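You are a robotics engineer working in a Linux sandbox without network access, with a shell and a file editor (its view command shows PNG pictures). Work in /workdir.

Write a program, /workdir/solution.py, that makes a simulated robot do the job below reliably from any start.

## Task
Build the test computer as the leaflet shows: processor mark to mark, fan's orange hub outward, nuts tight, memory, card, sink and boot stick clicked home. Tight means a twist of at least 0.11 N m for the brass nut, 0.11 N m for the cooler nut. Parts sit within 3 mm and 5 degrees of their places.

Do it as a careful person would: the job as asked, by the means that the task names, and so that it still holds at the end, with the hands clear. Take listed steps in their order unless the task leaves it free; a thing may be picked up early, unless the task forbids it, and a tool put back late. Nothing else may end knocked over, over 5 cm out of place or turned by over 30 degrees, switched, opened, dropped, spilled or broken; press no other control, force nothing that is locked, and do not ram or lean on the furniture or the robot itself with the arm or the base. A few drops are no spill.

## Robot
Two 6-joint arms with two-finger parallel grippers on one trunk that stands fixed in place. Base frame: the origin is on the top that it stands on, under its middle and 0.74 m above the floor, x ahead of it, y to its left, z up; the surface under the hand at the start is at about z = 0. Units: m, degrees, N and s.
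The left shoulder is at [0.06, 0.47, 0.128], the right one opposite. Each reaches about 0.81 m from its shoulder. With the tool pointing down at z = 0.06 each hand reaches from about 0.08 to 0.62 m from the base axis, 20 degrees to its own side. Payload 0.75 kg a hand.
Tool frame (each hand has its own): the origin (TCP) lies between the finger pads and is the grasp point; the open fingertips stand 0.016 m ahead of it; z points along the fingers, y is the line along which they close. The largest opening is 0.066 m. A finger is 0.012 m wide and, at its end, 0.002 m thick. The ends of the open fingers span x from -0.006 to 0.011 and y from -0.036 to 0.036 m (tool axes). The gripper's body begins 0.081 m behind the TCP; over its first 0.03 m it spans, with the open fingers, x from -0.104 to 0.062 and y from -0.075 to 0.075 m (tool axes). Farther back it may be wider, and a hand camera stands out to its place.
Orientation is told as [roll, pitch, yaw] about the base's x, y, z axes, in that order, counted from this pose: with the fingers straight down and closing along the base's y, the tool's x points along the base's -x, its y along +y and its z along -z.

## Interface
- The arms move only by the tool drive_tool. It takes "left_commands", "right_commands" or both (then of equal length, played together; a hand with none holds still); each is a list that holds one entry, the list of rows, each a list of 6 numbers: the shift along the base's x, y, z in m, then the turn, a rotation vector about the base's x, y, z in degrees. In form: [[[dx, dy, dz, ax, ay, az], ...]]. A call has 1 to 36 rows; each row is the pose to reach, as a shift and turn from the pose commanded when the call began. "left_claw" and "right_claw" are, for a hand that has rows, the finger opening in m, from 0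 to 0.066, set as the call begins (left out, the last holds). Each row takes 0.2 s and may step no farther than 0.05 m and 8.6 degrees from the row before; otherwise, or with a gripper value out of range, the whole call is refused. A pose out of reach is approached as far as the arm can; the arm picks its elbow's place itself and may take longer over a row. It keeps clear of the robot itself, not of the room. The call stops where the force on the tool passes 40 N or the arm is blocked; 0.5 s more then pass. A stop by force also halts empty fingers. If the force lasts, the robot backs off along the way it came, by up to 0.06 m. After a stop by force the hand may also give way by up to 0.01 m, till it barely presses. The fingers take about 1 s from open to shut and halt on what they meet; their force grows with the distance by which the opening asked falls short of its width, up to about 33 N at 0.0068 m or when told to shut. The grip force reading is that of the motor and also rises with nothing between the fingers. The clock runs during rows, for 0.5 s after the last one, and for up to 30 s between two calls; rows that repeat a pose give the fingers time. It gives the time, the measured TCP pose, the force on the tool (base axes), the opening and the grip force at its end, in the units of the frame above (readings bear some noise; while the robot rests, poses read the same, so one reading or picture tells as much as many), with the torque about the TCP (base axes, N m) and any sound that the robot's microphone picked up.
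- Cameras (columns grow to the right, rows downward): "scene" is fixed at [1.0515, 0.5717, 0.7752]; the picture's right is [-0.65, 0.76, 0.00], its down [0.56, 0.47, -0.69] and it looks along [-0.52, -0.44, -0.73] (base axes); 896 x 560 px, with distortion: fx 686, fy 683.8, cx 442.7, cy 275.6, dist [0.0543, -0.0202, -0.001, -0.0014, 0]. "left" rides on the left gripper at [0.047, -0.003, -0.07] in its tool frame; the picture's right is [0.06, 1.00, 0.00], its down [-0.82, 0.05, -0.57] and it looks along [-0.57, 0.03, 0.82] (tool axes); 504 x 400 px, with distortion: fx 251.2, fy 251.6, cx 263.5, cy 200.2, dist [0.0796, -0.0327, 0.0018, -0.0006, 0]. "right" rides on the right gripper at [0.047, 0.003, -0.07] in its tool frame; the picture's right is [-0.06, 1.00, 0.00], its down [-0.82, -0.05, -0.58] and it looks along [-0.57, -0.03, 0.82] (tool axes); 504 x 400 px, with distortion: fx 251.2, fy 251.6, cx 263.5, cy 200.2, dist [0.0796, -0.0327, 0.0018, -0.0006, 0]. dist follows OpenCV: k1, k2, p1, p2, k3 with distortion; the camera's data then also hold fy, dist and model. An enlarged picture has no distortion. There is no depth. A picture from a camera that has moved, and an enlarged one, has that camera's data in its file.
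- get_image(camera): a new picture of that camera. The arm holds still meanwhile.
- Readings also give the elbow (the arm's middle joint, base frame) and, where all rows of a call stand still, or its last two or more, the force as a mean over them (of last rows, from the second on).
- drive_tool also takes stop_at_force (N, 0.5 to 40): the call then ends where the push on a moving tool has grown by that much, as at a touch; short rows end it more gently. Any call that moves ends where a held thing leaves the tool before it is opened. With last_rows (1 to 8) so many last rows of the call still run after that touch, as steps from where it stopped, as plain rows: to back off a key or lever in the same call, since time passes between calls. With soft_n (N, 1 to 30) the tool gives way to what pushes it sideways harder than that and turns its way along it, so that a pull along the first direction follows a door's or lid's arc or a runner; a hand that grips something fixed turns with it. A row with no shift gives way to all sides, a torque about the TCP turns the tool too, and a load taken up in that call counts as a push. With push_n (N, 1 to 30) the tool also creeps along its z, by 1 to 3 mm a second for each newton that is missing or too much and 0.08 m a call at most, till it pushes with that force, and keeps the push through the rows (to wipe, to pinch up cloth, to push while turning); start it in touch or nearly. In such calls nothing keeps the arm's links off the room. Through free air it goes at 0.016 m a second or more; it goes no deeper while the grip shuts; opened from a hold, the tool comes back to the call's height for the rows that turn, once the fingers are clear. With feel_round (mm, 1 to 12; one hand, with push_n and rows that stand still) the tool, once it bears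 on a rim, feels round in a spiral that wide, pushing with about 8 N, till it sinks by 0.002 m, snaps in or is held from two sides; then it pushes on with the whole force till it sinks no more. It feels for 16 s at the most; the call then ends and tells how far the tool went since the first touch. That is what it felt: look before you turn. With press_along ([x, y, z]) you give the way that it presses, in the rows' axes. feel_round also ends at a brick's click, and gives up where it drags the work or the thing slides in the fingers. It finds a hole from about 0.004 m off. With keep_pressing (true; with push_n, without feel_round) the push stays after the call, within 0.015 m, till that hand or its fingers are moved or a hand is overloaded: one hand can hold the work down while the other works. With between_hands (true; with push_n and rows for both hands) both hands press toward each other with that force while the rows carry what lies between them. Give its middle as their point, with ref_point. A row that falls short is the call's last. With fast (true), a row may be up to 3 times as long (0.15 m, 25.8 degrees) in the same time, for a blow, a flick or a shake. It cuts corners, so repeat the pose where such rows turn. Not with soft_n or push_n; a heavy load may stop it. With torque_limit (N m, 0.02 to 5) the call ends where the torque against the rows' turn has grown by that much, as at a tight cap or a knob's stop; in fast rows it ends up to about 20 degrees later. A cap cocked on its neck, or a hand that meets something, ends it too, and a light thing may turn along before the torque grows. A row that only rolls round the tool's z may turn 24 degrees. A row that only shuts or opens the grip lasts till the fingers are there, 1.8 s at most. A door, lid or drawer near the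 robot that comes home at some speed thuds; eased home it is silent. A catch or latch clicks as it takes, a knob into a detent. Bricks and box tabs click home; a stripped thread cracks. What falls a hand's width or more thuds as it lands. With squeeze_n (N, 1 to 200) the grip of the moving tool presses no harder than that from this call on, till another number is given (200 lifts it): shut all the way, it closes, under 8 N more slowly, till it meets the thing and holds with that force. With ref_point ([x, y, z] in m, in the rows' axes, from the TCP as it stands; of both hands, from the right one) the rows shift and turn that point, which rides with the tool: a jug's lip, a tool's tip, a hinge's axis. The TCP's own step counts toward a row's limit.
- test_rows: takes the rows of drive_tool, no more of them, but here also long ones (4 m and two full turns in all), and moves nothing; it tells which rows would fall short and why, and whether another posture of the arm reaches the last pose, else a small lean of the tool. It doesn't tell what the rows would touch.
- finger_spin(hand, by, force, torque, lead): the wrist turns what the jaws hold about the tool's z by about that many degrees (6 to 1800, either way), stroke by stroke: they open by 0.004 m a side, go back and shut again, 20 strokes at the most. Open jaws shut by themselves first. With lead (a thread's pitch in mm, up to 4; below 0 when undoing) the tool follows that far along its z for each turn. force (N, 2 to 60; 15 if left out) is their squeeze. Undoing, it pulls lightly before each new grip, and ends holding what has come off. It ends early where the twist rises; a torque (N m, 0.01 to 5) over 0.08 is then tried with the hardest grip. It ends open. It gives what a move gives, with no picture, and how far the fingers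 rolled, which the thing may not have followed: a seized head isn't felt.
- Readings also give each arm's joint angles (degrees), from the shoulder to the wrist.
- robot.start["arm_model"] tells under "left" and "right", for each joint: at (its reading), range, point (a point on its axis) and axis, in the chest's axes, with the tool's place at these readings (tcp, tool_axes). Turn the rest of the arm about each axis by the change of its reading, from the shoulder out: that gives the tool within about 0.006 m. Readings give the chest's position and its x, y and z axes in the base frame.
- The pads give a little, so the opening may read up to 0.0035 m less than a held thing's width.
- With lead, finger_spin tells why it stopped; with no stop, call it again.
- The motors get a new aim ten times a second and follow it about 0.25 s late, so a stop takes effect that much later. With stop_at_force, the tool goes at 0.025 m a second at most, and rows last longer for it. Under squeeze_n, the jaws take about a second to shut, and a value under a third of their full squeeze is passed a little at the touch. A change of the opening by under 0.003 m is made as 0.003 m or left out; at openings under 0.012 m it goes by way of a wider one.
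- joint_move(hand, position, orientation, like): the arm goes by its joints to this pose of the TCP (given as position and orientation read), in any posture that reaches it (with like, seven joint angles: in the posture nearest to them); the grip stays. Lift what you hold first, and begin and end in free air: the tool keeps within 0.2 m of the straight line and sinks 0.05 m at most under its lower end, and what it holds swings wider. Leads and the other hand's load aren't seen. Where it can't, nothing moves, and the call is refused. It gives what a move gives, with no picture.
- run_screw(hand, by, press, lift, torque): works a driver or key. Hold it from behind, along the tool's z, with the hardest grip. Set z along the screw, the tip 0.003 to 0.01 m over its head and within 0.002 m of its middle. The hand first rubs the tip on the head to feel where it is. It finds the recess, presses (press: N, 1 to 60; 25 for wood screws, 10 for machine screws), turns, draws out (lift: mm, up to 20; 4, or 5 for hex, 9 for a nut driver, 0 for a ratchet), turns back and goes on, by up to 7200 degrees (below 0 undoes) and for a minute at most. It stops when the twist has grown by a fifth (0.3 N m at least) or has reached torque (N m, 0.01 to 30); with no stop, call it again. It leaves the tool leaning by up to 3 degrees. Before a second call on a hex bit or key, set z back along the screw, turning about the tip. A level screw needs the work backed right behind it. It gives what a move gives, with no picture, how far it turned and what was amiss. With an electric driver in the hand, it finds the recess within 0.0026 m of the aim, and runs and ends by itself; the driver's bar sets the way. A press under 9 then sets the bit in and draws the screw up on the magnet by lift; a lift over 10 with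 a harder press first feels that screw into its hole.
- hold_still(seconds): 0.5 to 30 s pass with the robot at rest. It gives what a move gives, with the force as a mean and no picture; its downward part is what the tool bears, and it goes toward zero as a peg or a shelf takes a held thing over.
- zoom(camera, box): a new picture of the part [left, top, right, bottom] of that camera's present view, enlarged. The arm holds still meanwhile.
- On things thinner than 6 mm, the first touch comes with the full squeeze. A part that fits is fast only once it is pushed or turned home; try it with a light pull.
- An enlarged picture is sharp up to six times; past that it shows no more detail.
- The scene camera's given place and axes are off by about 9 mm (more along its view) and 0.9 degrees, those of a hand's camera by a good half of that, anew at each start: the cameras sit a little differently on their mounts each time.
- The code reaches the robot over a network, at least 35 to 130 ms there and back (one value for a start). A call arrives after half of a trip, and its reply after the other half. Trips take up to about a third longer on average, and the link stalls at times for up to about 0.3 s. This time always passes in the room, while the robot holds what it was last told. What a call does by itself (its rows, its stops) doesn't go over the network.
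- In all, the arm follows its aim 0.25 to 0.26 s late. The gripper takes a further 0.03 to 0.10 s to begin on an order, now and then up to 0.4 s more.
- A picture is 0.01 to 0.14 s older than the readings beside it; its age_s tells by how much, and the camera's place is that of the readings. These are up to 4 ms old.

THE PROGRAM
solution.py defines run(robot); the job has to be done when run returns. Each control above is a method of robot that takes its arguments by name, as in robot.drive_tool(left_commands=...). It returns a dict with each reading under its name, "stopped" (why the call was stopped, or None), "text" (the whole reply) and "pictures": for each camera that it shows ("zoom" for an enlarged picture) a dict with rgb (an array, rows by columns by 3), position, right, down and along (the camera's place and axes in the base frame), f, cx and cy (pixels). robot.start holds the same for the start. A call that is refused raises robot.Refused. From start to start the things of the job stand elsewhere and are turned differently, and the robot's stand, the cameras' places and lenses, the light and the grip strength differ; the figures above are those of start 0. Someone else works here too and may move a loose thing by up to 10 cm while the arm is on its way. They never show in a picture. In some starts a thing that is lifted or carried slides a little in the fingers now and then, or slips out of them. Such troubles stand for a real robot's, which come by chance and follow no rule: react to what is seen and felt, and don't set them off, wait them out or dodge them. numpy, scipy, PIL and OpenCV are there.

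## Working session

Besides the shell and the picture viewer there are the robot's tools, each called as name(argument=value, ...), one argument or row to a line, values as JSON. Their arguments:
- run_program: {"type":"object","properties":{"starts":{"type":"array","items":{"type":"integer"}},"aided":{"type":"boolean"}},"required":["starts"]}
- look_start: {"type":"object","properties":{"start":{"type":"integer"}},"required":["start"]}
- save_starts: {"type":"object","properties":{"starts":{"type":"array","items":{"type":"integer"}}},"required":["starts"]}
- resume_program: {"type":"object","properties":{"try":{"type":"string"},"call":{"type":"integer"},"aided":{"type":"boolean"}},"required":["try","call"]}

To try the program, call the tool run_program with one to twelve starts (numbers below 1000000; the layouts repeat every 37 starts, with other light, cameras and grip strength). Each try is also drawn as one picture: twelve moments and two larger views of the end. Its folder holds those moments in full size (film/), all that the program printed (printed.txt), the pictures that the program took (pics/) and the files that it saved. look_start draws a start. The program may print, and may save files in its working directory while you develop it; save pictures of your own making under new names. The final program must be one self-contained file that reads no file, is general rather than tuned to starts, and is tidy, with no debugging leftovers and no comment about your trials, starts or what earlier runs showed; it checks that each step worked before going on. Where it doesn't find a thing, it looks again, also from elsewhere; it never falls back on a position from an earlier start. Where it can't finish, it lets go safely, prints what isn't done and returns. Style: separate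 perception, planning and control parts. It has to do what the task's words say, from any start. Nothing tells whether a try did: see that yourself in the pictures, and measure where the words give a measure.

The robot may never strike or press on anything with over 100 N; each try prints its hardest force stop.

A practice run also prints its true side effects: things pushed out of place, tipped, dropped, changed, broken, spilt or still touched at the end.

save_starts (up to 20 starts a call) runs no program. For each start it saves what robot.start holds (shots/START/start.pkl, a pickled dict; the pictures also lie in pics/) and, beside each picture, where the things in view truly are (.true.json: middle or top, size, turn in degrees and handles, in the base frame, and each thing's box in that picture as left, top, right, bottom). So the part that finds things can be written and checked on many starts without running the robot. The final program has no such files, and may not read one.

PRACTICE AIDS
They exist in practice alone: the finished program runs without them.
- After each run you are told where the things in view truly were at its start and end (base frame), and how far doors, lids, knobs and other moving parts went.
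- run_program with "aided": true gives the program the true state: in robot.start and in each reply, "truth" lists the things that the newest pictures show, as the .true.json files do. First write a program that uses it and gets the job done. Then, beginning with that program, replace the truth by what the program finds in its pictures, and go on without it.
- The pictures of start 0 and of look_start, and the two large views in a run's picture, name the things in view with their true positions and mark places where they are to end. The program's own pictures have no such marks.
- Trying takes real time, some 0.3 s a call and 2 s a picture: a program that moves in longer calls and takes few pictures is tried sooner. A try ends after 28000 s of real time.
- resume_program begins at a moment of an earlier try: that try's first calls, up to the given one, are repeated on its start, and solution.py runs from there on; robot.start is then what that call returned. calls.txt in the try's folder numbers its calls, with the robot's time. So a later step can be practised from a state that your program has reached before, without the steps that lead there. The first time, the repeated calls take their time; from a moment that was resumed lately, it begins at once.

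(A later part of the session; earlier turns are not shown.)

```bash
cd /workdir; cat src/g_planning.py | sed -n 361,700p
```

```text
    for take in takes:
        if not best.stances and take.least.min() + leaves[take.arm].least.min() < 30:
            best = relay_route(world, take, leaves[take.arm])
    if not best.stances:
        raise NoRoute(f"no way to bring the {part.name} to its place")
    return best


def plan_stroke(world, nut, seat):
    """The best long clockwise stroke about a seated nut: the stance where it starts, and its angle."""
    step, count = 7.5, 48
    every, obstacles = nut.kind.grasps, world.obstacles([nut])
    chosen = every.tools[:, 1, 1] > 0.999
    grasps = Grasps(every.tools[chosen], every.widths[chosen], every.costs[chosen])
    places = [seat.pose @ at(yaw=-step * index) for index in range(count)]
    runs = (np.arange(count)[:, None] + np.arange(25)) % count

    def best_run(costs, jumps):
        worst = np.maximum.accumulate(np.maximum(costs[runs[:, 1:]], costs[:, None]) + jumps[runs[:, :-1]], axis=1)
        scores = worst + 330 / (step * np.arange(1, 25))
        first, length = np.unravel_index(scores.argmin(), scores.shape)
        return scores.min(), first, step * (length + 1) * DEG

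    options = []
    for arm in world.arms.values():
        access = Access(arm, nut.kind, grasps, places, [raised(0)], obstacles, LEAVING)
        joints = arm.joints_for(access.tools[:, 0])[0]
        jumps = np.where(np.abs(np.roll(joints, -1, axis=0) - joints).max(axis=2) > 25 * DEG, np.inf, 0)
        options += [(best_run(access.rough[:, index], jumps[:, index])[0], access, index, jumps[:, index])
                    for index in range(len(grasps.tools))]
    best, angle = Stance(None, None, 0, None, np.inf), 0
    for bound, access, index, jumps in sorted(options, key=lambda option: option[0]):
        if bound >= best.cost:
            break
        costs = [cost + access.crowding(place, index) if cost < best.cost else np.inf
                 for place, cost in enumerate(access.rough[:, index])]
        score, first, length = best_run(np.array(costs), jumps)
        if score < best.cost:
            best, angle = Stance(access.arm, grasps.tools[index], grasps.widths[index], places[first], score), length
    if best.arm is None:
        raise Trouble(f"no room to turn the {nut.name}")
    return best, angle


def best_stance(accesses):
    best = Stance(None, None, 0, None, np.inf)
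    for access in accesses:
        bounds = access.least
        for index in np.argsort(bounds):
            if bounds[index] >= best.cost:
                break
            best = min(best, access.stance(index), key=lambda stance: stance.cost)
    if best.arm is None:
        raise Trouble("no room for the hand")
    return best


def stance_at(world, tools, width, place, moves, obstacles, margin):
    """The best of some tool poses, given relative to a place, for either arm."""
    grasps = Grasps(np.array(tools), np.full(len(tools), width), np.zeros(len(tools)), dict.fromkeys(range(len(tools)), True))
    weightless = replace(COIN, weight=0)
    return best_stance(Access(arm, weightless, grasps, [place], moves, obstacles, margin) for arm in world.arms.values())


def hand_axes(leans):
    """Orientations of a hand that closes along a level line."""
    return [rot(Z * yaw * DEG) @ rot(Y * lean * DEG) @ DOWN for yaw, lean in product(range(0, 360, 15), leans)]


def plan_press(world, part):
    """The stance in which the tips of the shut fingers touch the top of a seated part."""
    crown = np.r_[np.array(part.kind.crown) * MM, 0]
    crown[2] = part.shape.top_near(crown[:2])
    tools = [pose(axes, crown - (TIP @ axes.T)[(TIP @ axes[2]).argmin()]) for axes in hand_axes(np.arange(-45, 46, 10))]
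    return stance_at(world, tools, 0, part.pose, [raised(-2 * MM), raised(0.02)], world.obstacles([part]), 0)


def plan_drag(world):
    """How to pull the frame a little nearer to the arms by a standoff: a stance and the move, or None."""
    x, y = carry(inverse(world.stand.pose), world.frame.pose[:3, 3])[:2]
    if x < 0.43:
        return None
    obstacles = world.obstacles([world.frame]) + [(Shape(world.frame.shape.solids[1:3]), world.frame.pose)]
    for index in (0, 1) if y > 0.015 else (1, 0):
        standoff, move = np.array(STANDOFFS[index]) * MM, PULLS[index] * min((x - 0.41) / 0.033, 1)
        tools = [pose(axes, np.r_[standoff, 0.0205] - axes @ PAD) for axes in hand_axes(np.arange(-40, 41, 10))]
        with suppress(Trouble):
            return stance_at(world, tools, 8.5 * MM, world.frame.pose, [raised(0), partial(np.dot, shift(move))],
                             obstacles, 2 * TAKING), move
    return None


@dataclass
class Swing:
    """A way to turn a part that lies flat about one of its edges: the tool's poses, and the part's before and after."""
    arm: Arm
    tools: np.ndarray
    before: np.ndarray
    after: np.ndarray
    cost: float


def lies_flat(part):
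    """Whether a part that is too broad for the fingers lies on its broad side."""
    return part.kind in (FAN, CARD, DRIVE) and abs(part.pose[2, (part.shape.high - part.shape.low).argmin()]) > 0.8


def best_swing(world, part, swings, opening):
    """Of some swings, the one that is easiest for its arm and leaves the hand the most room."""
    obstacles, best = world.obstacles([part]), None
    for swing in swings:
        smooth = np.abs(np.diff(swing.arm.joints_for(swing.tools)[0], axis=0)).max() < 30 * DEG
        swing.cost += posture_cost(swing.arm, swing.tools).max() if smooth else np.inf
    for swing in sorted(swings, key=lambda swing: swing.cost):
        if swing.cost >= (best.cost if best else 60):
            break
        swing.cost += max(hand_cost(tool, opening, obstacles) + link_cost(swing.arm, tool, obstacles) for tool in swing.tools[::3])
        swing.cost += hand_cost(swing.tools[0], opening, [part.body])
        best = swing if swing.cost < (best.cost if best else 60) else best
    if best is None:
        raise Trouble(f"no room to raise the {part.name}")
    return best


def plan_rearing(world, card):
    """Lift the card by the tab of its bracket until it stands on its far end. At first the pads slip round on the tab."""
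    place, swings = card.pose, []
    spin, angles = unit(np.cross(place[:3, 1], Z)), np.linspace(0, np.arccos(place[2, 1]), 13)
    hinge = min(carry(place, np.array([[0, -80, 58], [30, -80, 58]]) * MM), key=lambda corner: corner[2])
    places = [turn_about(spin * angle, hinge) @ place for angle in angles]
    for arm, (grasp, _), slip in product(world.arms.values(), CARD_TAB.tools(-X * np.sign(place[2, 0])), (35, 50, 65)):
        tools = [turn_about(-spin * min(angle, slip * DEG), carry(each @ grasp, PAD)) @ each @ grasp
                 for angle, each in zip(angles, places)]
        swings.append(Swing(arm, np.array(tools), place, places[-1], slip / 20 + max(lean_cost(np.array(tools))) / 2))
    return best_swing(world, card, swings, NARROWEST)


def plan_tipping(world, part):
    """Push a slab's narrow face forward and up with the shut fingertips until the slab stands on the opposite one."""
    place, half, swings = part.pose, (part.shape.high - part.shape.low) / 2, []
    thin, loose = half.argmin(), world.obstacles([part, world.table])
    up, relief = place[:3, thin] * np.sign(place[2, thin]), Relief(world.bodies([part]), BENCH_LOW, BENCH_HIGH)
    for axis, sign in product({0, 1, 2} - {thin}, (1, -1)):
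        ahead = sign * place[:3, axis]
        hinge, touch = part.middle + ahead * half[axis] - up * half[thin], part.middle - ahead * half[axis] + 0.35 * up * half[thin]
        level, angles = unit(ahead * [1, 1, 0]), np.linspace(0, np.arccos(-ahead[2]), 16)
        moves = [shift(level * 8 * MM * min(angle / (25 * DEG), 1)) @ turn_about(np.cross(up, ahead) * angle, hinge) for angle in angles]
        tips = [touch - 6 * MM * level] + [carry(move, touch + 2 * MM * ahead) for move in moves]
        after = moves[-1] @ place
        foot = carry(after, part.shape.skin)
        ground = relief.under(foot[foot[:, 2] < foot[:, 2].min() + 2 * MM] + 4 * MM * np.array([[level], [-level]]))
        cost = 40 * half[axis] + 6 * (np.ptp(ground) > 2 * MM) + 3 * angles[-1]
        cost += 30 * ((foot[:, :2] < BENCH_LOW) | (foot[:, :2] > BENCH_HIGH)).any()
        cost += 20 * any(gap(carry(move @ place, part.shape.skin), loose, 4 * MM) < 4 * MM for move in moves[5::5])
        for arm, lean, roll in product(world.arms.values(), (25, 35, 45, 55), range(0, 360, 90)):
            along = rot(np.cross(level, Z) * lean * DEG) @ -Z
            across = rot(along * roll * DEG) @ np.cross(level, Z)
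            axes = np.c_[np.cross(across, along), across, along]
            tools = [pose(axes, tip - axes @ TIP[(TIP @ axes.T @ level).argmax()] if roll % 180 == 0 else tip - axes @ TIP.mean(axis=0))
                     for tip in tips]
            swings.append(Swing(arm, np.array(tools), place, after, cost + abs(lean - 45) / 10 + 2 * (roll % 180 == 0)))
    return best_swing(world, part, swings, 0)


def plan_pick(world, part):
    """A stance for taking a part up at all."""
    obstacles = world.obstacles([part])
    return best_stance(take for grasps in (part.kind.grasps, part.kind.lying_grasps(part.pose)) if grasps
                       for take in takings(world, part, grasps, obstacles))


def plan_aside(world, part):
    """A stance for leaving a held part in its holder, or else on a free spot of the table, as upright as may be."""
    arm, obstacles = world.holder(part), world.obstacles(world.family(part))
    choices = [[part.holder]] if part.holder is not None else []
    for _, attitudes in groupby(part.kind.attitudes, lambda axes: round(axes[2, 2])):
        places = [at(x, y * arm.side, yaw=yaw) @ pose(axes, -Z * (part.shape.corners @ axes[2]).min())
                  for axes in attitudes for x, y, yaw in product((-230, -180, -60, 40), (170, 300, 400, 500), (0, 120, 240))]
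        choices.append([place for place in places
                        if gap(carry(place, part.shape.skin[::4]) + 9 * MM * Z, obstacles, 8 * MM) >= 8 * MM])
    for places in filter(None, choices):
        stance = Access(arm, part.kind, held_grasp(world, part), places, [raised(0), raised(0.03)], obstacles, LEAVING).stance(0)
        if stance.cost < 30:
            return stance
    raise Trouble(f"no place to put the {part.name} down")


def raised(height):
    return lambda place: shift(Z * height) @ place


def line(arm, start, end, step=15 * MM):
    """Joint angles along a straight line of the tool, without its start."""
    move, turn = difference(start, end)
    count = int(max(np.linalg.norm(move) / step, np.linalg.norm(turn) / (5 * DEG))) + 1
    tools = np.array([between(start, end, (index + 1) / count) for index in range(count)])
    return list(np.clip(arm.joints_for(tools)[0], JOINT_LOW - 4 * DEG, JOINT_HIGH + 4 * DEG))


def stride(start, end):
    """A length for the way between two sets of joint angles, in which turns of the tool count too."""
    move, turn = difference(posture(start).tool, posture(end).tool)
    return max(np.linalg.norm(move), 0.32 * np.linalg.norm(turn), 0.2 * np.abs(end - start).max())


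def paced(waypoints, longest, shortest):
    """Points along a path in joint space, closer together near its ends, with their distance from the nearer end."""
    fine = [waypoints[0]]
    for start, end in zip(waypoints, waypoints[1:]):
        count = int(np.abs(end - start).max() / (8 * DEG)) + 1
        fine += [start + (end - start) * (index + 1) / count for index in range(count)]
    marks = np.cumsum([0] + [stride(start, end) + 1e-9 for start, end in zip(fine, fine[1:])])
    spots = [0.0]
    while spots[-1] < marks[-1]:
        spots.append(spots[-1] + min(longest, shortest + 0.6 * spots[-1], shortest + 0.4 * (marks[-1] - spots[-1])))
    spots = np.array(spots[1:]) * marks[-1] / spots[-1]
    return np.array([np.interp(spots, marks, column) for column in np.transpose(fine)]).T, np.minimum(spots, marks[-1] - spots)


class Router:
    """Finds a way for one arm and its load past the things and the other arm."""
    MARGIN = 14 * MM

    def __init__(self, world, arm, opening):
        load = world.family(arm.tool)
        self.arm = arm
        self.obstacles = world.obstacles(load) + world.other(arm).bodies()
        carried = [(thing.shape, inverse(arm.tool.pose) @ thing.pose) for thing in load]
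        self.points = np.concatenate([skin(hand_bodies(at(), opening), 3)] + [
            carry(place, shape.skin[::len(shape.skin) // 700 + 1]) for shape, place in carried])

    def room(self, joints):
        *links, tool = self.arm.links_at(joints)
        return min(gap(carry(tool, self.points), self.obstacles, self.MARGIN),
                   gap(skin(zip(LINKS, links), 4), self.obstacles[1:], self.MARGIN))

    def shortfall(self, waypoints, least, enough):
        """By how much a path is more cramped than it should be, which near its ends is as much as they are.
        Infinite if it touches something, or falls short by more than enough."""
        worst = 0.0
        for joints, distance in zip(*paced(waypoints, 22 * MM, 8 * MM)):
            wanted = min(self.MARGIN - MM, least - 1.5 * MM + 0.08 * distance)
            short = wanted - self.room(joints)
            if short > min(enough, 2 * MM + 0.6 * max(wanted, 0)):
                return np.inf
            worst = max(worst, short)
        return worst

    def arch(self, start, end, height, outward=False):
        """Straight up to a height, over to the other end, perhaps with the hand held out in between, and straight down."""
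        arm = self.arm
        first, last = arm.links_at(start)[2], arm.links_at(end)[2]
        up, over = (shift(Z * max(height - tool[2, 3], 0)) @ tool for tool in (first, last))
        middle = [np.r_[(start[0] + end[0]) / 2, arm.joints_for(rest_pose(arm, 0.45, height))[0][1:]]] if outward else []
        return [start] + line(arm, first, up, 0.03) + middle + line(arm, over, over) + line(arm, over, last, 0.03)[:-1] + [end]

    def ways(self, start, end, lowest):
        if not lowest:
            yield [start, end]
        for height, outward in product((0.09, 0.14, 0.19, 0.25, 0.32, 0.39), (False, True)):
            if height >= max(lowest, 0.2 * outward):
                yield self.arch(start, end, height, outward)

    def detours(self, start, end):
        """Ways that leave one end, or both, at a slant."""
        random = np.random.default_rng(0)

        def slant(joints):
            tool, way = self.arm.links_at(joints)[2], unit(random.normal(size=3) + 0.7 * Z)
            return [joints] + line(self.arm, tool, shift(way * random.uniform(0.03, 0.13)) @ tool, 0.03)

        for count in range(120):
            out, back = slant(start) if count % 3 != 1 else [start], slant(end) if count % 3 else [end]
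            yield out[:-1] + self.arch(out[-1], back[-1], random.uniform(0.2, 0.42), random.random() < 0.5) + back[-2::-1]

    def way(self, start, end, lowest=0.0):
        """The first of some ever higher ways that is free, or else the least cramped, without its start."""
        least = min(self.room(start), self.room(end))
        best, worst = None, self.MARGIN
        for ways, ample in ((self.ways(start, end, lowest), 0), (self.detours(start, end), 4 * MM)):
            for waypoints in ways:
                shortfall = self.shortfall(waypoints, least, worst)
                if shortfall < worst:
                    best, worst = waypoints, shortfall
                if worst <= ample:
                    break
            if worst <= 6 * MM:
                break
        if best is None:
            raise Trouble(f"no free way for the {self.arm.name} arm")
        note("travel", self.arm.name, len(best), worst / MM) if worst > 0 else None
        return best[1:]


def way_out(world, arm, opening, room):
    """A short straight move to where the hand has some room at an opening. Empty if none is needed, or none is found."""
    now, then = Router(world, arm, arm.opening), Router(world, arm, opening)
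    tool, least = arm.tool.pose, min(now.room(arm.joints) - 1.5 * MM, room)
    if then.room(arm.joints) >= room:
        return []
    ways = (Z, unit(Z - tool[:3, 2]), unit(Z + 0.8 * unit(arm.shoulder.pose[:3, 3] - tool[:3, 3])))
    for distance, way in product((0.02, 0.04, 0.07, 0.11, 0.16), ways):
        waypoints = line(arm, tool, shift(way * distance) @ tool)
        if then.room(waypoints[-1]) >= room and min(map(now.room, waypoints)) >= least:
            return waypoints
    return []


def rest_pose(arm, reach=0.22, height=0.27):
    """The hand in front of its shoulder, out of the other's way and out of the scene camera's sight lines."""
    return arm.shoulder.pose @ pose(rot(Y * -12 * DEG) @ DOWN, [reach, 0.03 * arm.side, height - SHOULDER[2]])


def lookout(world, arm, point, distance, bearing=None):
    """A tool pose from which the arm's camera sees a point past the fingers, if need be from a given side; or None."""
    sight = unit(arm.camera.local[:3, :3] @ [0, -0.33, 1])
    tools, costs = [], []
    for heading, slant, roll in product(np.arange(-180, 180, 30), (0, 20, 40), np.arange(-180, 180, 30)):
        along = rot(Z * heading * DEG) @ rot(Y * -slant * DEG) @ -Z
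        turn = np.cross(sight, along)
        axes = rot(along * roll * DEG) @ rot(unit(turn) * np.arccos(sight @ along))
        tools.append(pose(axes, point - distance * along - axes @ arm.camera.local[:3, 3]))
        costs.append((slant / 40) ** 2 if bearing is None else 12 * np.sum((along - bearing) ** 2))
    tools = np.array(tools)
    costs = np.array(costs) + posture_cost(arm, tools) + 0.3 * lean_cost(tools)
    costs += np.abs(arm.joints_for(tools)[0] - arm.joints).max(axis=1) / (120 * DEG)
    router = Router(world, arm, WIDEST)
    for index in np.argsort(costs)[:40]:
        if costs[index] < np.inf and router.room(arm.joints_for(tools[index])[0]) >= router.MARGIN:
            return tools[index]
    return None
```

```bash
cd /workdir; cat src/h_control.py src/j_job.py
```

```text
# ======================================================================================
# Control: moving the soft, sticky joints to where they are wanted
# ======================================================================================

SAG = np.radians([0, -0.115, -0.115, -0.8, -0.7, 0])
DEAD_BAND = np.radians([0.28, 0.33, 0.52, 0.15, 0.13, 0.3])
DEAD_BAND_PER_LOAD = np.radians([0, 0.035, 0, 0, 0, 0])
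STIFFNESS = np.array([100, 310, 350, 70, 80, 14])
ROW_SCATTER = spread(1.0, 0.12)
JOINT_SCATTER = np.radians([0.04, 0.04, 0.06, 0.1, 0.1, 0.1])
JOINT_SETS = np.array(list(product((False, True), repeat=6)))[1:]
MOST_ROWS, LONGEST_ROW, WIDEST_TURN = 36, 0.049, 8.4 * DEG
EVEN = np.array([1, 1, 1, 0.03, 0.03, 0.03])


class Dropped(Trouble):
    """The fingers have lost what they held."""


class Refusal(Trouble):
    """The robot hasn't taken an order."""


class Hand:
    """Drives one arm. It aims each joint past its goal by the joint's sag and friction, which it learns as it goes."""

    def __init__(self, robot, world, arm):
        self.robot, self.world, self.arm, self.name = robot, world, arm, arm.name
        self.learnt = np.zeros((6, 2))
        self.unsure = np.tile(np.diag(np.radians([0.15, 0.1]) ** 2), (6, 1, 1))
        self.reply, self.heard, self.free_twist = robot.start, "", 0.08
        self.load, self.held_width, self.pushing = 0.0, None, False
        self._lose_track()

    @property
    def tool(self):
        return self.arm.tool.pose

    @property
    def force(self):
        return self.world.stand.pose[:3, :3] @ self.reply[self.name + "_force"]

    @property
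    def twist(self):
        """The torque on the tool about the vertical."""
        return self.reply[self.name + "_torque"][2]

    @property
    def heard_click(self):
        return "snap" in self.heard or "click" in self.heard

    def lead(self, joints, heading):
        """How far the motors must aim past the joints to keep them there, or to move them on in the heading."""
        now = posture(joints)
        weight = now.gravity()
        band = DEAD_BAND + DEAD_BAND_PER_LOAD * np.abs(weight) + self.learnt[:, 1]
        return SAG * weight + self.load * now.jacobian(now.tool[:3, 3])[2] / STIFFNESS + self.learnt[:, 0] + heading * band

    def _learn(self, aim, heading, drift, scatter):
        self.unsure += np.diag([drift, 0.015 * DEG]) ** 2
        miss = aim - self.arm.joints - self.lead(self.arm.joints, heading)
        for joint in np.flatnonzero((heading != 0) & (np.abs(miss) < 0.9 * DEG)):
            row = np.array([1, heading[joint]])
            cross = self.unsure[joint] @ row
            gain = cross / (row @ cross + scatter[joint] ** 2)
            self.learnt[joint] += gain * miss[joint]
            self.unsure[joint] -= np.outer(gain, cross)

    def _row_scatter(self):
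        now = posture(self.arm.joints)
        back = np.linalg.pinv(now.jacobian(now.tool[:3, 3]))
        return np.sqrt(np.diag(back @ ROW_SCATTER @ back.T))

    def _pose_for(self, aim):
        return self.arm.nominal @ posture(aim).tool

    def _at_ease(self):
        """The commanded pose under which the arm stays where it is and presses on nothing."""
        return self._pose_for(self.arm.joints + self.lead(self.arm.joints, 0))

    def _lose_track(self):
        """After a call that moved the commanded pose by itself, guess it from the readings."""
        self.command, self.exact = self._at_ease(), False

    def _call(self, name, **arguments):
        try:
            self.reply = getattr(self.robot, name)(**arguments)
        except self.robot.Refused as refusal:
            raise Refusal(str(refusal)) from refusal
        self.heard += "".join(text for text in self.reply["text"].splitlines() if text.startswith("heard"))
        for arm in self.world.arms.values():
            arm.read(self.reply)
        done = not self.reply["stopped"] and "out of reach" not in self.reply["text"]
        if not done:
            self._lose_track()
        if self.held_width is not None:
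            if self.arm.opening < self.held_width - max(1.2 * MM, 0.3 * self.held_width):
                self.load, self.held_width = 0.0, None
                raise Dropped(f"it slipped out of the {self.name} hand")
            if "left the tool" in self.reply["text"]:
                self.shut()
                raise Trouble(f"it came loose in the {self.name} hand")
        return done

    def _jump(self, command):
        """Set the commanded pose outright, which is more exact than rows. Tells whether the robot took the order."""
        angles = Rotation.from_matrix(command[:3, :3] @ DOWN).as_euler("xyz", degrees=True)
        before = self.command, self.exact
        self.command, self.exact = command, True
        try:
            self._call("joint_move", hand=self.name, position=command[:3, 3].tolist(), orientation=angles.tolist(),
                       like=list(self.reply[self.name + "_joint angles"]))
        except Refusal as refusal:
            note("REFUSED", str(refusal))
            self.command, self.exact = before
            return False
        return True

    def play(self, commands, claw=None, **options):
        """Run through commanded poses, a row for each. Tells whether all of them were run."""
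        rows = [self.command]
        for command in commands:
            start = rows[-1]
            move, turn = difference(start, command)
            count = int(max(np.linalg.norm(move) / LONGEST_ROW, np.linalg.norm(turn) / WIDEST_TURN)) + 1
            rows += [between(start, command, (index + 1) / count) for index in range(count)]
        if claw is not None:
            overrun = MM if 0 < claw < self.arm.opening - 3 * MM else 0
            options[self.name + "_claw"] = float(np.clip(claw + overrun, 0, WIDEST))
        for first in range(1, len(rows), MOST_ROWS):
            batch = rows[first:first + MOST_ROWS]
            steps = [np.r_[move, turn / DEG].tolist() for move, turn in (difference(self.command, row) for row in batch)]
            before, self.command = self.command, batch[-1]
            try:
                if not self._call("drive_tool", **{self.name + "_commands": [steps]}, **options):
                    return False
            except Refusal:
                self.command = before
                raise
        return True

    def follow(self, waypoints, claw=None, longest=44 * MM, shortest=8 * MM, free=True, before=0, after=0):
        """Go along a path in joint space that begins where the arm is, with some still rows before and after."""
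        expected, commands, self.pushing = self.arm.joints, [self._at_ease()] * before, False
        for joints in paced([self.arm.joints] + list(waypoints), longest, shortest)[0]:
            heading = np.sign(joints - expected) * (np.abs(joints - expected) > 0.06 * DEG)
            expected = np.where(heading != 0, joints, expected)
            aim = expected + self.lead(expected, heading)
            commands.append(self._pose_for(aim))
        done = self.play(commands + commands[-1:] * after, claw)
        if done and free and self.exact:
            self._learn(aim, heading, 0.1 * DEG, self._row_scatter())
        return done

    def slide(self, target, claw=None, **options):
        """Move the tool along a straight line."""
        return self.follow(line(self.arm, self.tool, target), claw, **options)

    def get_clear(self, opening, room=8 * MM):
        """Draw back until the hand has some room round it, also with its fingers at another opening."""
        waypoints = way_out(self.world, self.arm, max(opening, self.arm.opening), room)
        if waypoints:
            self.follow(waypoints)

    def travel(self, target, claw=None):
        """Bring the tool to a pose by a free way. The fingers move only where they have room for it."""
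        if claw is not None and abs(claw - self.arm.opening) < 1.5 * MM:
            claw = None
        if claw is not None:
            router = Router(self.world, self.arm, max(self.arm.opening, claw))
            if min(router.room(self.arm.joints), router.room(self.arm.joints_for(target)[0])) < 8 * MM:
                self.get_clear(claw)
                self.play([self.command], claw)
                claw = None
        for lowest in (0, 0.25, 0.39):
            router = Router(self.world, self.arm, max(self.arm.opening, claw or 0))
            done = self.follow(router.way(self.arm.joints, self.arm.joints_for(target)[0], lowest), claw)
            if not self.exact:
                self._jump(self._at_ease())
            if done or np.linalg.norm(self.miss(target) * EVEN) < 8 * MM:
                return
        raise Trouble(f"the {self.name} arm is blocked")

    def miss(self, target, focus=None):
        """The shift at focus and the turn that are left to the target."""
        focus = self.tool[:3, 3] if focus is None else focus
        change = target @ inverse(self.tool)
        return np.r_[carry(change, focus) - focus, rotvec(change)]

    def nudge(self, target, focus=None, weights=EVEN, push=None, wary=False):
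        """A short step toward the target with as few joints as will do, since each joint that moves adds scatter.
        With push, a force at focus, the motors lean on as far as it takes to exert it there.
        A wary step may land on something, so nothing is learnt from it if it ends too high."""
        focus = self.tool[:3, 3] if focus is None else focus
        effect = self.arm.linkage.effect(focus)
        weighted, wanted = effect * weights[:, None], self.miss(target, focus) * weights
        whole = self.arm.joints_for(target)[0] - self.arm.joints
        if 0.5 * DEG < np.abs(whole).max() < 25 * DEG and np.linalg.norm(wanted) > 4 * MM:
            wanted = weighted @ whole
        columns = weighted[None] * JOINT_SETS[:, None]
        steps = np.linalg.solve(columns.transpose(0, 2, 1) @ columns + 0.004 ** 2 * np.eye(6),
                                (wanted @ columns)[..., None])[..., 0]
        costs = ((steps @ weighted.T - wanted) ** 2).sum(axis=1) + JOINT_SETS @ ((weighted * JOINT_SCATTER) ** 2).sum(axis=0)
        step = steps[(costs + 0.01 ** 2 * (steps ** 2).sum(axis=1)).argmin()]
        strain = np.zeros(6) if push is None else effect[:3].T @ push / STIFFNESS
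        aim = self.arm.joints + step + strain + self.lead(self.arm.joints + step, np.sign(step))
        self.pushing = push is not None
        exact = self._jump(self._pose_for(aim))
        if not exact:
            self.play([self._pose_for(aim)])
        if self.exact and push is None and not (wary and self.miss(target, focus)[2] < -2 * MM):
            self._learn(aim, np.sign(step), 0.02 * DEG, JOINT_SCATTER if exact else self._row_scatter())

    def settle(self, target, tolerance, focus=None, weights=EVEN, tries=5, wary=False):
        """Nudge until the readings show the tool near enough to the target; tells the miss that is left."""
        for attempt in range(tries + 1):
            left = np.linalg.norm(self.miss(target, focus) * weights)
            if left < tolerance * (1 + 0.15 * attempt) or attempt == tries:
                return left
            self.nudge(target, focus, weights, wary=wary)

    def haul(self, target, tries=24):
        """Drag what the fingers hold over the table in short steps, pulling harder whenever it sticks."""
        pull = 6.0
        for _ in range(tries):
            miss, before = self.miss(target)[:3] * [1, 1, 0], self.tool[:3, 3]
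            if np.linalg.norm(miss) < 4 * MM or pull > 30:
                return
            step = unit(miss) * min(np.linalg.norm(miss), 8 * MM)
            self.nudge(shift(step - miss) @ target, push=unit(miss) * pull)
            share = (self.tool[:3, 3] - before) @ step / (step @ step)
            pull += 2 * (share < 0.3) - 1.5 * (share > 1.2)
            note("haul", pull, self.miss(target)[:3] / MM, self.force)

    def ease(self):
        """Stop pushing, so that the hand doesn't lunge once it is free."""
        if self.pushing and not self._jump(self._at_ease()):
            self.play([self._at_ease()])
        self.pushing = False

    def shut(self):
        """Close the fingers and tell how far apart they stay."""
        self.ease()
        self.play([self._at_ease()], 0)
        return self.arm.opening

    def open(self, opening):
        self.pushing |= self.load > 0.5
        self.load, self.held_width = 0.0, None
        self.ease()
        self.play([self._at_ease()], opening)
# ======================================================================================
# The job, step by step as the leaflet shows it
# ======================================================================================

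ATTEMPTS = 8
NEARBY, STANDING, ANYWHERE = (0.17, True), (2.0, False), (2.0, True)


@dataclass(eq=False)
class Step:
    """A seat and the parts of which any one may go into it."""
    title: str
    parts: list
    seat: Seat


def leaflet_steps(world):
    frame, board = world.frame, world.board
    return ([Step("main board", [board], Seat(frame, at(0, -42, 25.6)))]
            + [Step("brass nut on the board", world.brass_nuts, Seat(frame, at(*spot, 25.6))) for spot in BOARD_STUDS]
            + [Step("coin cell", [world.coin], Seat(board, at(83, -5, 1.7))),
               Step("chipset sink", [world.sink], Seat(board, at(79, 45, 1.5))),
               Step("processor", [world.processor], Seat(board, at(20, 0, 2.75))),
               Step("contact frame", [world.contact_frame], Seat(board, at(20, 0, 0))),
               Step("tower cooler", [world.cooler], Seat(board, at(20, 0, 7.4)))]
            + [Step("cooler nut", world.cooler_nuts, Seat(board, at(*spot, 18.4))) for spot in COOLER_STUDS]
            + [Step("fan", [world.fan], Seat(world.cooler, at(0, -33, 27)))]
            + [Step("memory stick", [stick], Seat(board, at(*MEMORY_SLOTS[slot], 2.7))) for stick, slot in zip(world.memory, (2, 0))]
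            + [Step("video card", [world.card], Seat(board, at(-80, 20, 2.8))),
               Step("brass nut on the post", world.brass_nuts, Seat(frame, at(*POST, 139.6))),
               Step("boot stick", [world.boot_stick], Seat(board, at(83, -45.5, 3.7)))]
            + [Step("slim drive", [drive], Seat(frame, at(*bay, 16.3))) for drive, bay in zip(world.drives, BAYS)])


class Job:
    def __init__(self, robot, start):
        self.robot, self.world = robot, World(start)
        self.eyes = Eyes(robot, self.world, start)
        self.skills = Skills(robot, self.world, self.eyes)
        self.steps = leaflet_steps(self.world)
        self.estimate = self.world.estimate
        self.seated, self.done, self.oriented, self.pressed = {}, [], set(), []

    def calibrate(self):
        """Find the trays from the scene camera, then learn each arm's errors from its own camera's views of them."""
        world, eyes, skills = self.world, self.eyes, self.skills
        views = (eyes.view("scene") if attempt else eyes.plain["scene"] for attempt in range(4))
        if not any(eyes.measure(view, world.table, eyes.fixtures(), effort=4 + 6 * attempt) for attempt, view in enumerate(views)):
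            raise Trouble("the trays aren't seen")
        for arm in world.arms.values():
            eyes.measure_fingers(eyes.plain[arm.name], arm, 2)
        for arm in world.arms.values():
            skills.rest(arm)
        for corners in BENCH_HALVES[:2]:
            eyes.measure(eyes.view("scene", corners), world.table, eyes.fixtures())
        for part in world.parts:
            if part.kind.size > 0.05:
                part.known = eyes.inspect("scene", part, None, World.RESTING, least=0.52)[1]
        for arm in world.arms.values():
            for x, y, distance in ((0.05, 0.33, 0.3), (0.08, 0.2, 0.24)):
                point = np.array([x, y * arm.side, 0])
                if skills.look_at(point, distance, arms=[arm]):
                    view = eyes.view(arm.name)
                    eyes.measure_fingers(view, arm)
                    eyes.measure(view, world.table, eyes.fixtures(), effort=3)
                    eyes.spot(arm.name, view, [part for part in world.unknown if part.kind.stands], point, 0.25)

    def survey(self):
        """Find the parts that aren't in their holders, and pull the frame within easy reach."""
        world, skills = self.world, self.skills
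        self.calibrate()
        for part in world.unknown:
            try:
                part.known or skills.search(part, [STANDING] if part.kind.stands else [NEARBY, ANYWHERE])
            except Missing as missing:
                print(missing)
        note("SURVEY", [(part.name, dd(at(), part.pose)) for part in world.parts if part.moved or not part.known])
        drag = plan_drag(world)
        if drag:
            skills.drag_frame(*drag)

    def lose(self, part):
        """Forget where a part is, but for a hint at where to look first."""
        part.haunts.append(part.pose)
        self.estimate.attach(part, self.world.table, part.pose, ASTRAY)
        self.seated.pop(part, None)
        self.oriented.discard(part)
        part.known = False

    def choose(self, step):
        """Of the parts that fit a seat, the one that is easiest to bring there."""
        def cost(part):
            try:
                return plan_route(self.world, part, step.seat).cost if part.known else 1000
            except Trouble:
                return 500

        spare = [part for part in step.parts if part not in self.seated]
        return spare[0] if len(spare) == 1 else min(spare, key=cost)

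    def orient(self, part):
        if len(part.kind.twins) > 1 and part not in self.oriented and not lies_flat(part):
            self.skills.orient(part)
            self.oriented.add(part)

    def bring(self, part, seat):
        """Carry a part to its seat, by way of the other hand or of a place to stand if need be. Tells the last stance."""
        world, skills = self.world, self.skills
        for _ in range(10):
            if not world.holder(part) and lies_flat(part):
                skills.stand_up(part)
                self.oriented.discard(part)
                continue
            self.orient(part)
            try:
                route = plan_route(world, part, seat)
            except NoRoute:
                if world.holder(part):
                    skills.put_aside(part)
                    raise
                skills.take(part, plan_pick(world, part))
                continue
            note("ROUTE", part.name, [(s.arm.name[0], round(s.cost), round(np.degrees(np.arccos(-s.tool[2, 2]))) if s.place is not None else 0) for s in route.stances], route.in_air)
            stances = route.stances
            if not world.holder(part):
                skills.take(part, stances[0])
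                if skills.has_slid(part, stances[0]):
                    continue
            if len(stances) == 2:
                return stances[1]
            if not route.in_air:
                skills.park(part, stances[1])
                continue
            skills.pass_over(part, stances[1], stances[2])
            if len(stances) == 4 and not skills.has_slid(part, stances[3]):
                return stances[3]
        raise Trouble(f"the {part.name} doesn't get nearer to its place")

    def nearest_seat(self, part, seat):
        """Of the ways in which a part may sit in a seat, the one nearest to how it lies."""
        turn = max(part.kind.alike, key=lambda turn: np.trace(inverse(seat.pose @ turn) @ part.pose))
        return Seat(seat.base, seat.local @ turn)

    def lies_in(self, part, seat):
        move, turn = difference(self.nearest_seat(part, seat).pose, part.pose)
        return np.linalg.norm(move[:2]) < 2 * MM and move[2] < 0.4 * (part.kind.mouth + 1.5 * part.kind.snug) * MM and (
            np.linalg.norm(turn[:2] if part.kind.screws else turn) < (10 if part.kind is COIN else 4) * DEG)

    def place(self, part, seat):
        """Put a part into its seat and click it home if it is of that kind."""
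        world, skills, kind = self.world, self.skills, part.kind
        height = kind.snug * MM
        self.orient(part)
        if not world.holder(part) and self.lies_in(part, seat):
            seat, clicked, sits = self.nearest_seat(part, seat), False, True
            self.estimate.attach(part, seat.base, raised(height)(seat.local), LET_GO)
        else:
            stance = self.bring(part, seat)
            seat = Seat(seat.base, inverse(seat.base.pose) @ stance.place)
            clicked = skills.set_in(part, seat, stance)
            sits = clicked or skills.review(stance.arm.name, part, seat, height)
        near = np.linalg.norm(skills.offset(part, seat)) < height + 4 * MM
        if not clicked and not kind.screws and sits == kind.clicks and near:
            stance = plan_press(world, part)
            clicked = skills.press(part, stance, 56 if sits else 8)
            sits = clicked or skills.review(stance.arm.name, part, seat, height)
            self.pressed.append(part)
        silent = kind.clicks and self.pressed.count(part) > 1 and clearance(part, seat) < 0.5 * height + 0.5 * MM
        if not sits or kind.clicks and not clicked and not silent:
            raise Trouble(f"the {part.name} isn't home")
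        skills.note_seated(part, seat, height * kind.screws)
        self.seated[part] = seat

    def tighten(self, nut):
        """Turn a nut until it is felt to be tight and seen to be down."""
        skills, seat = self.skills, self.seated[nut]
        for attempt in range(3):
            stance, angle = plan_stroke(self.world, nut, seat)
            note("STROKE", stance.arm.name, angle / DEG, np.degrees(np.arccos(-stance.tool[2, 2])))
            tight = skills.screw(nut, seat, stance, angle)
            skills.review(stance.arm.name, nut, seat, 0)
            offset = skills.offset(nut, seat)
            if np.linalg.norm(offset[:2]) > 3 * MM or offset[2] > nut.kind.mouth * MM - MM:
                raise Missing(f"the {nut.name} isn't on its stud")
            down = offset[2] < (1.0 + 0.4 * tight) * MM
            skills.note_seated(nut, seat, 0 if down else offset[2])
            if down and (tight or attempt):
                return
        raise Trouble(f"the {nut.name} doesn't come tight")

    def carry_out(self, step):
        """Do one step, and try again from how things then stand whenever it goes wrong."""
        part = self.choose(step)
        for attempt in range(ATTEMPTS):
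            try:
                if not part.known:
                    self.skills.search(part, [NEARBY, ANYWHERE] if part.haunts else [STANDING, ANYWHERE])
                if part not in self.seated:
                    self.place(part, step.seat)
                if part.kind.screws:
                    self.tighten(part)
                self.done.append(step)
                return
            except Exception as trouble:
                print(f"{step.title}: {trouble}")
                note("TROUBLE", repr(trouble), "" if isinstance(trouble, Trouble) else __import__("traceback").format_exc())
                self.skills.withdraw()
                if not self.skills.holds(part) and (part not in self.seated or isinstance(trouble, Missing)):
                    self.lose(part)
                    self.eyes.find_frame()
        raise Trouble(f"giving up on the {step.title}")

    def finish(self):
        """Put down what is still held, take the hands away and tell what isn't done."""
        for arm in self.world.arms.values():
            try:
                for part in filter(self.skills.holds, self.world.family(arm.tool)):
                    self.skills.put_aside(part)
                self.skills.rest(arm)
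            except Exception as trouble:
                print(trouble)
        left = [step.title for step in self.steps if step not in self.done]
        print("Not done: " + ", ".join(left) if left else "The test computer is built.")

    def run(self):
        try:
            self.survey()
            for step in self.steps:
                self.carry_out(step)
        except Exception as trouble:
            print(trouble)
        finally:
            self.finish()


def run(robot):
    Job(robot, first_look(robot)).run()
```

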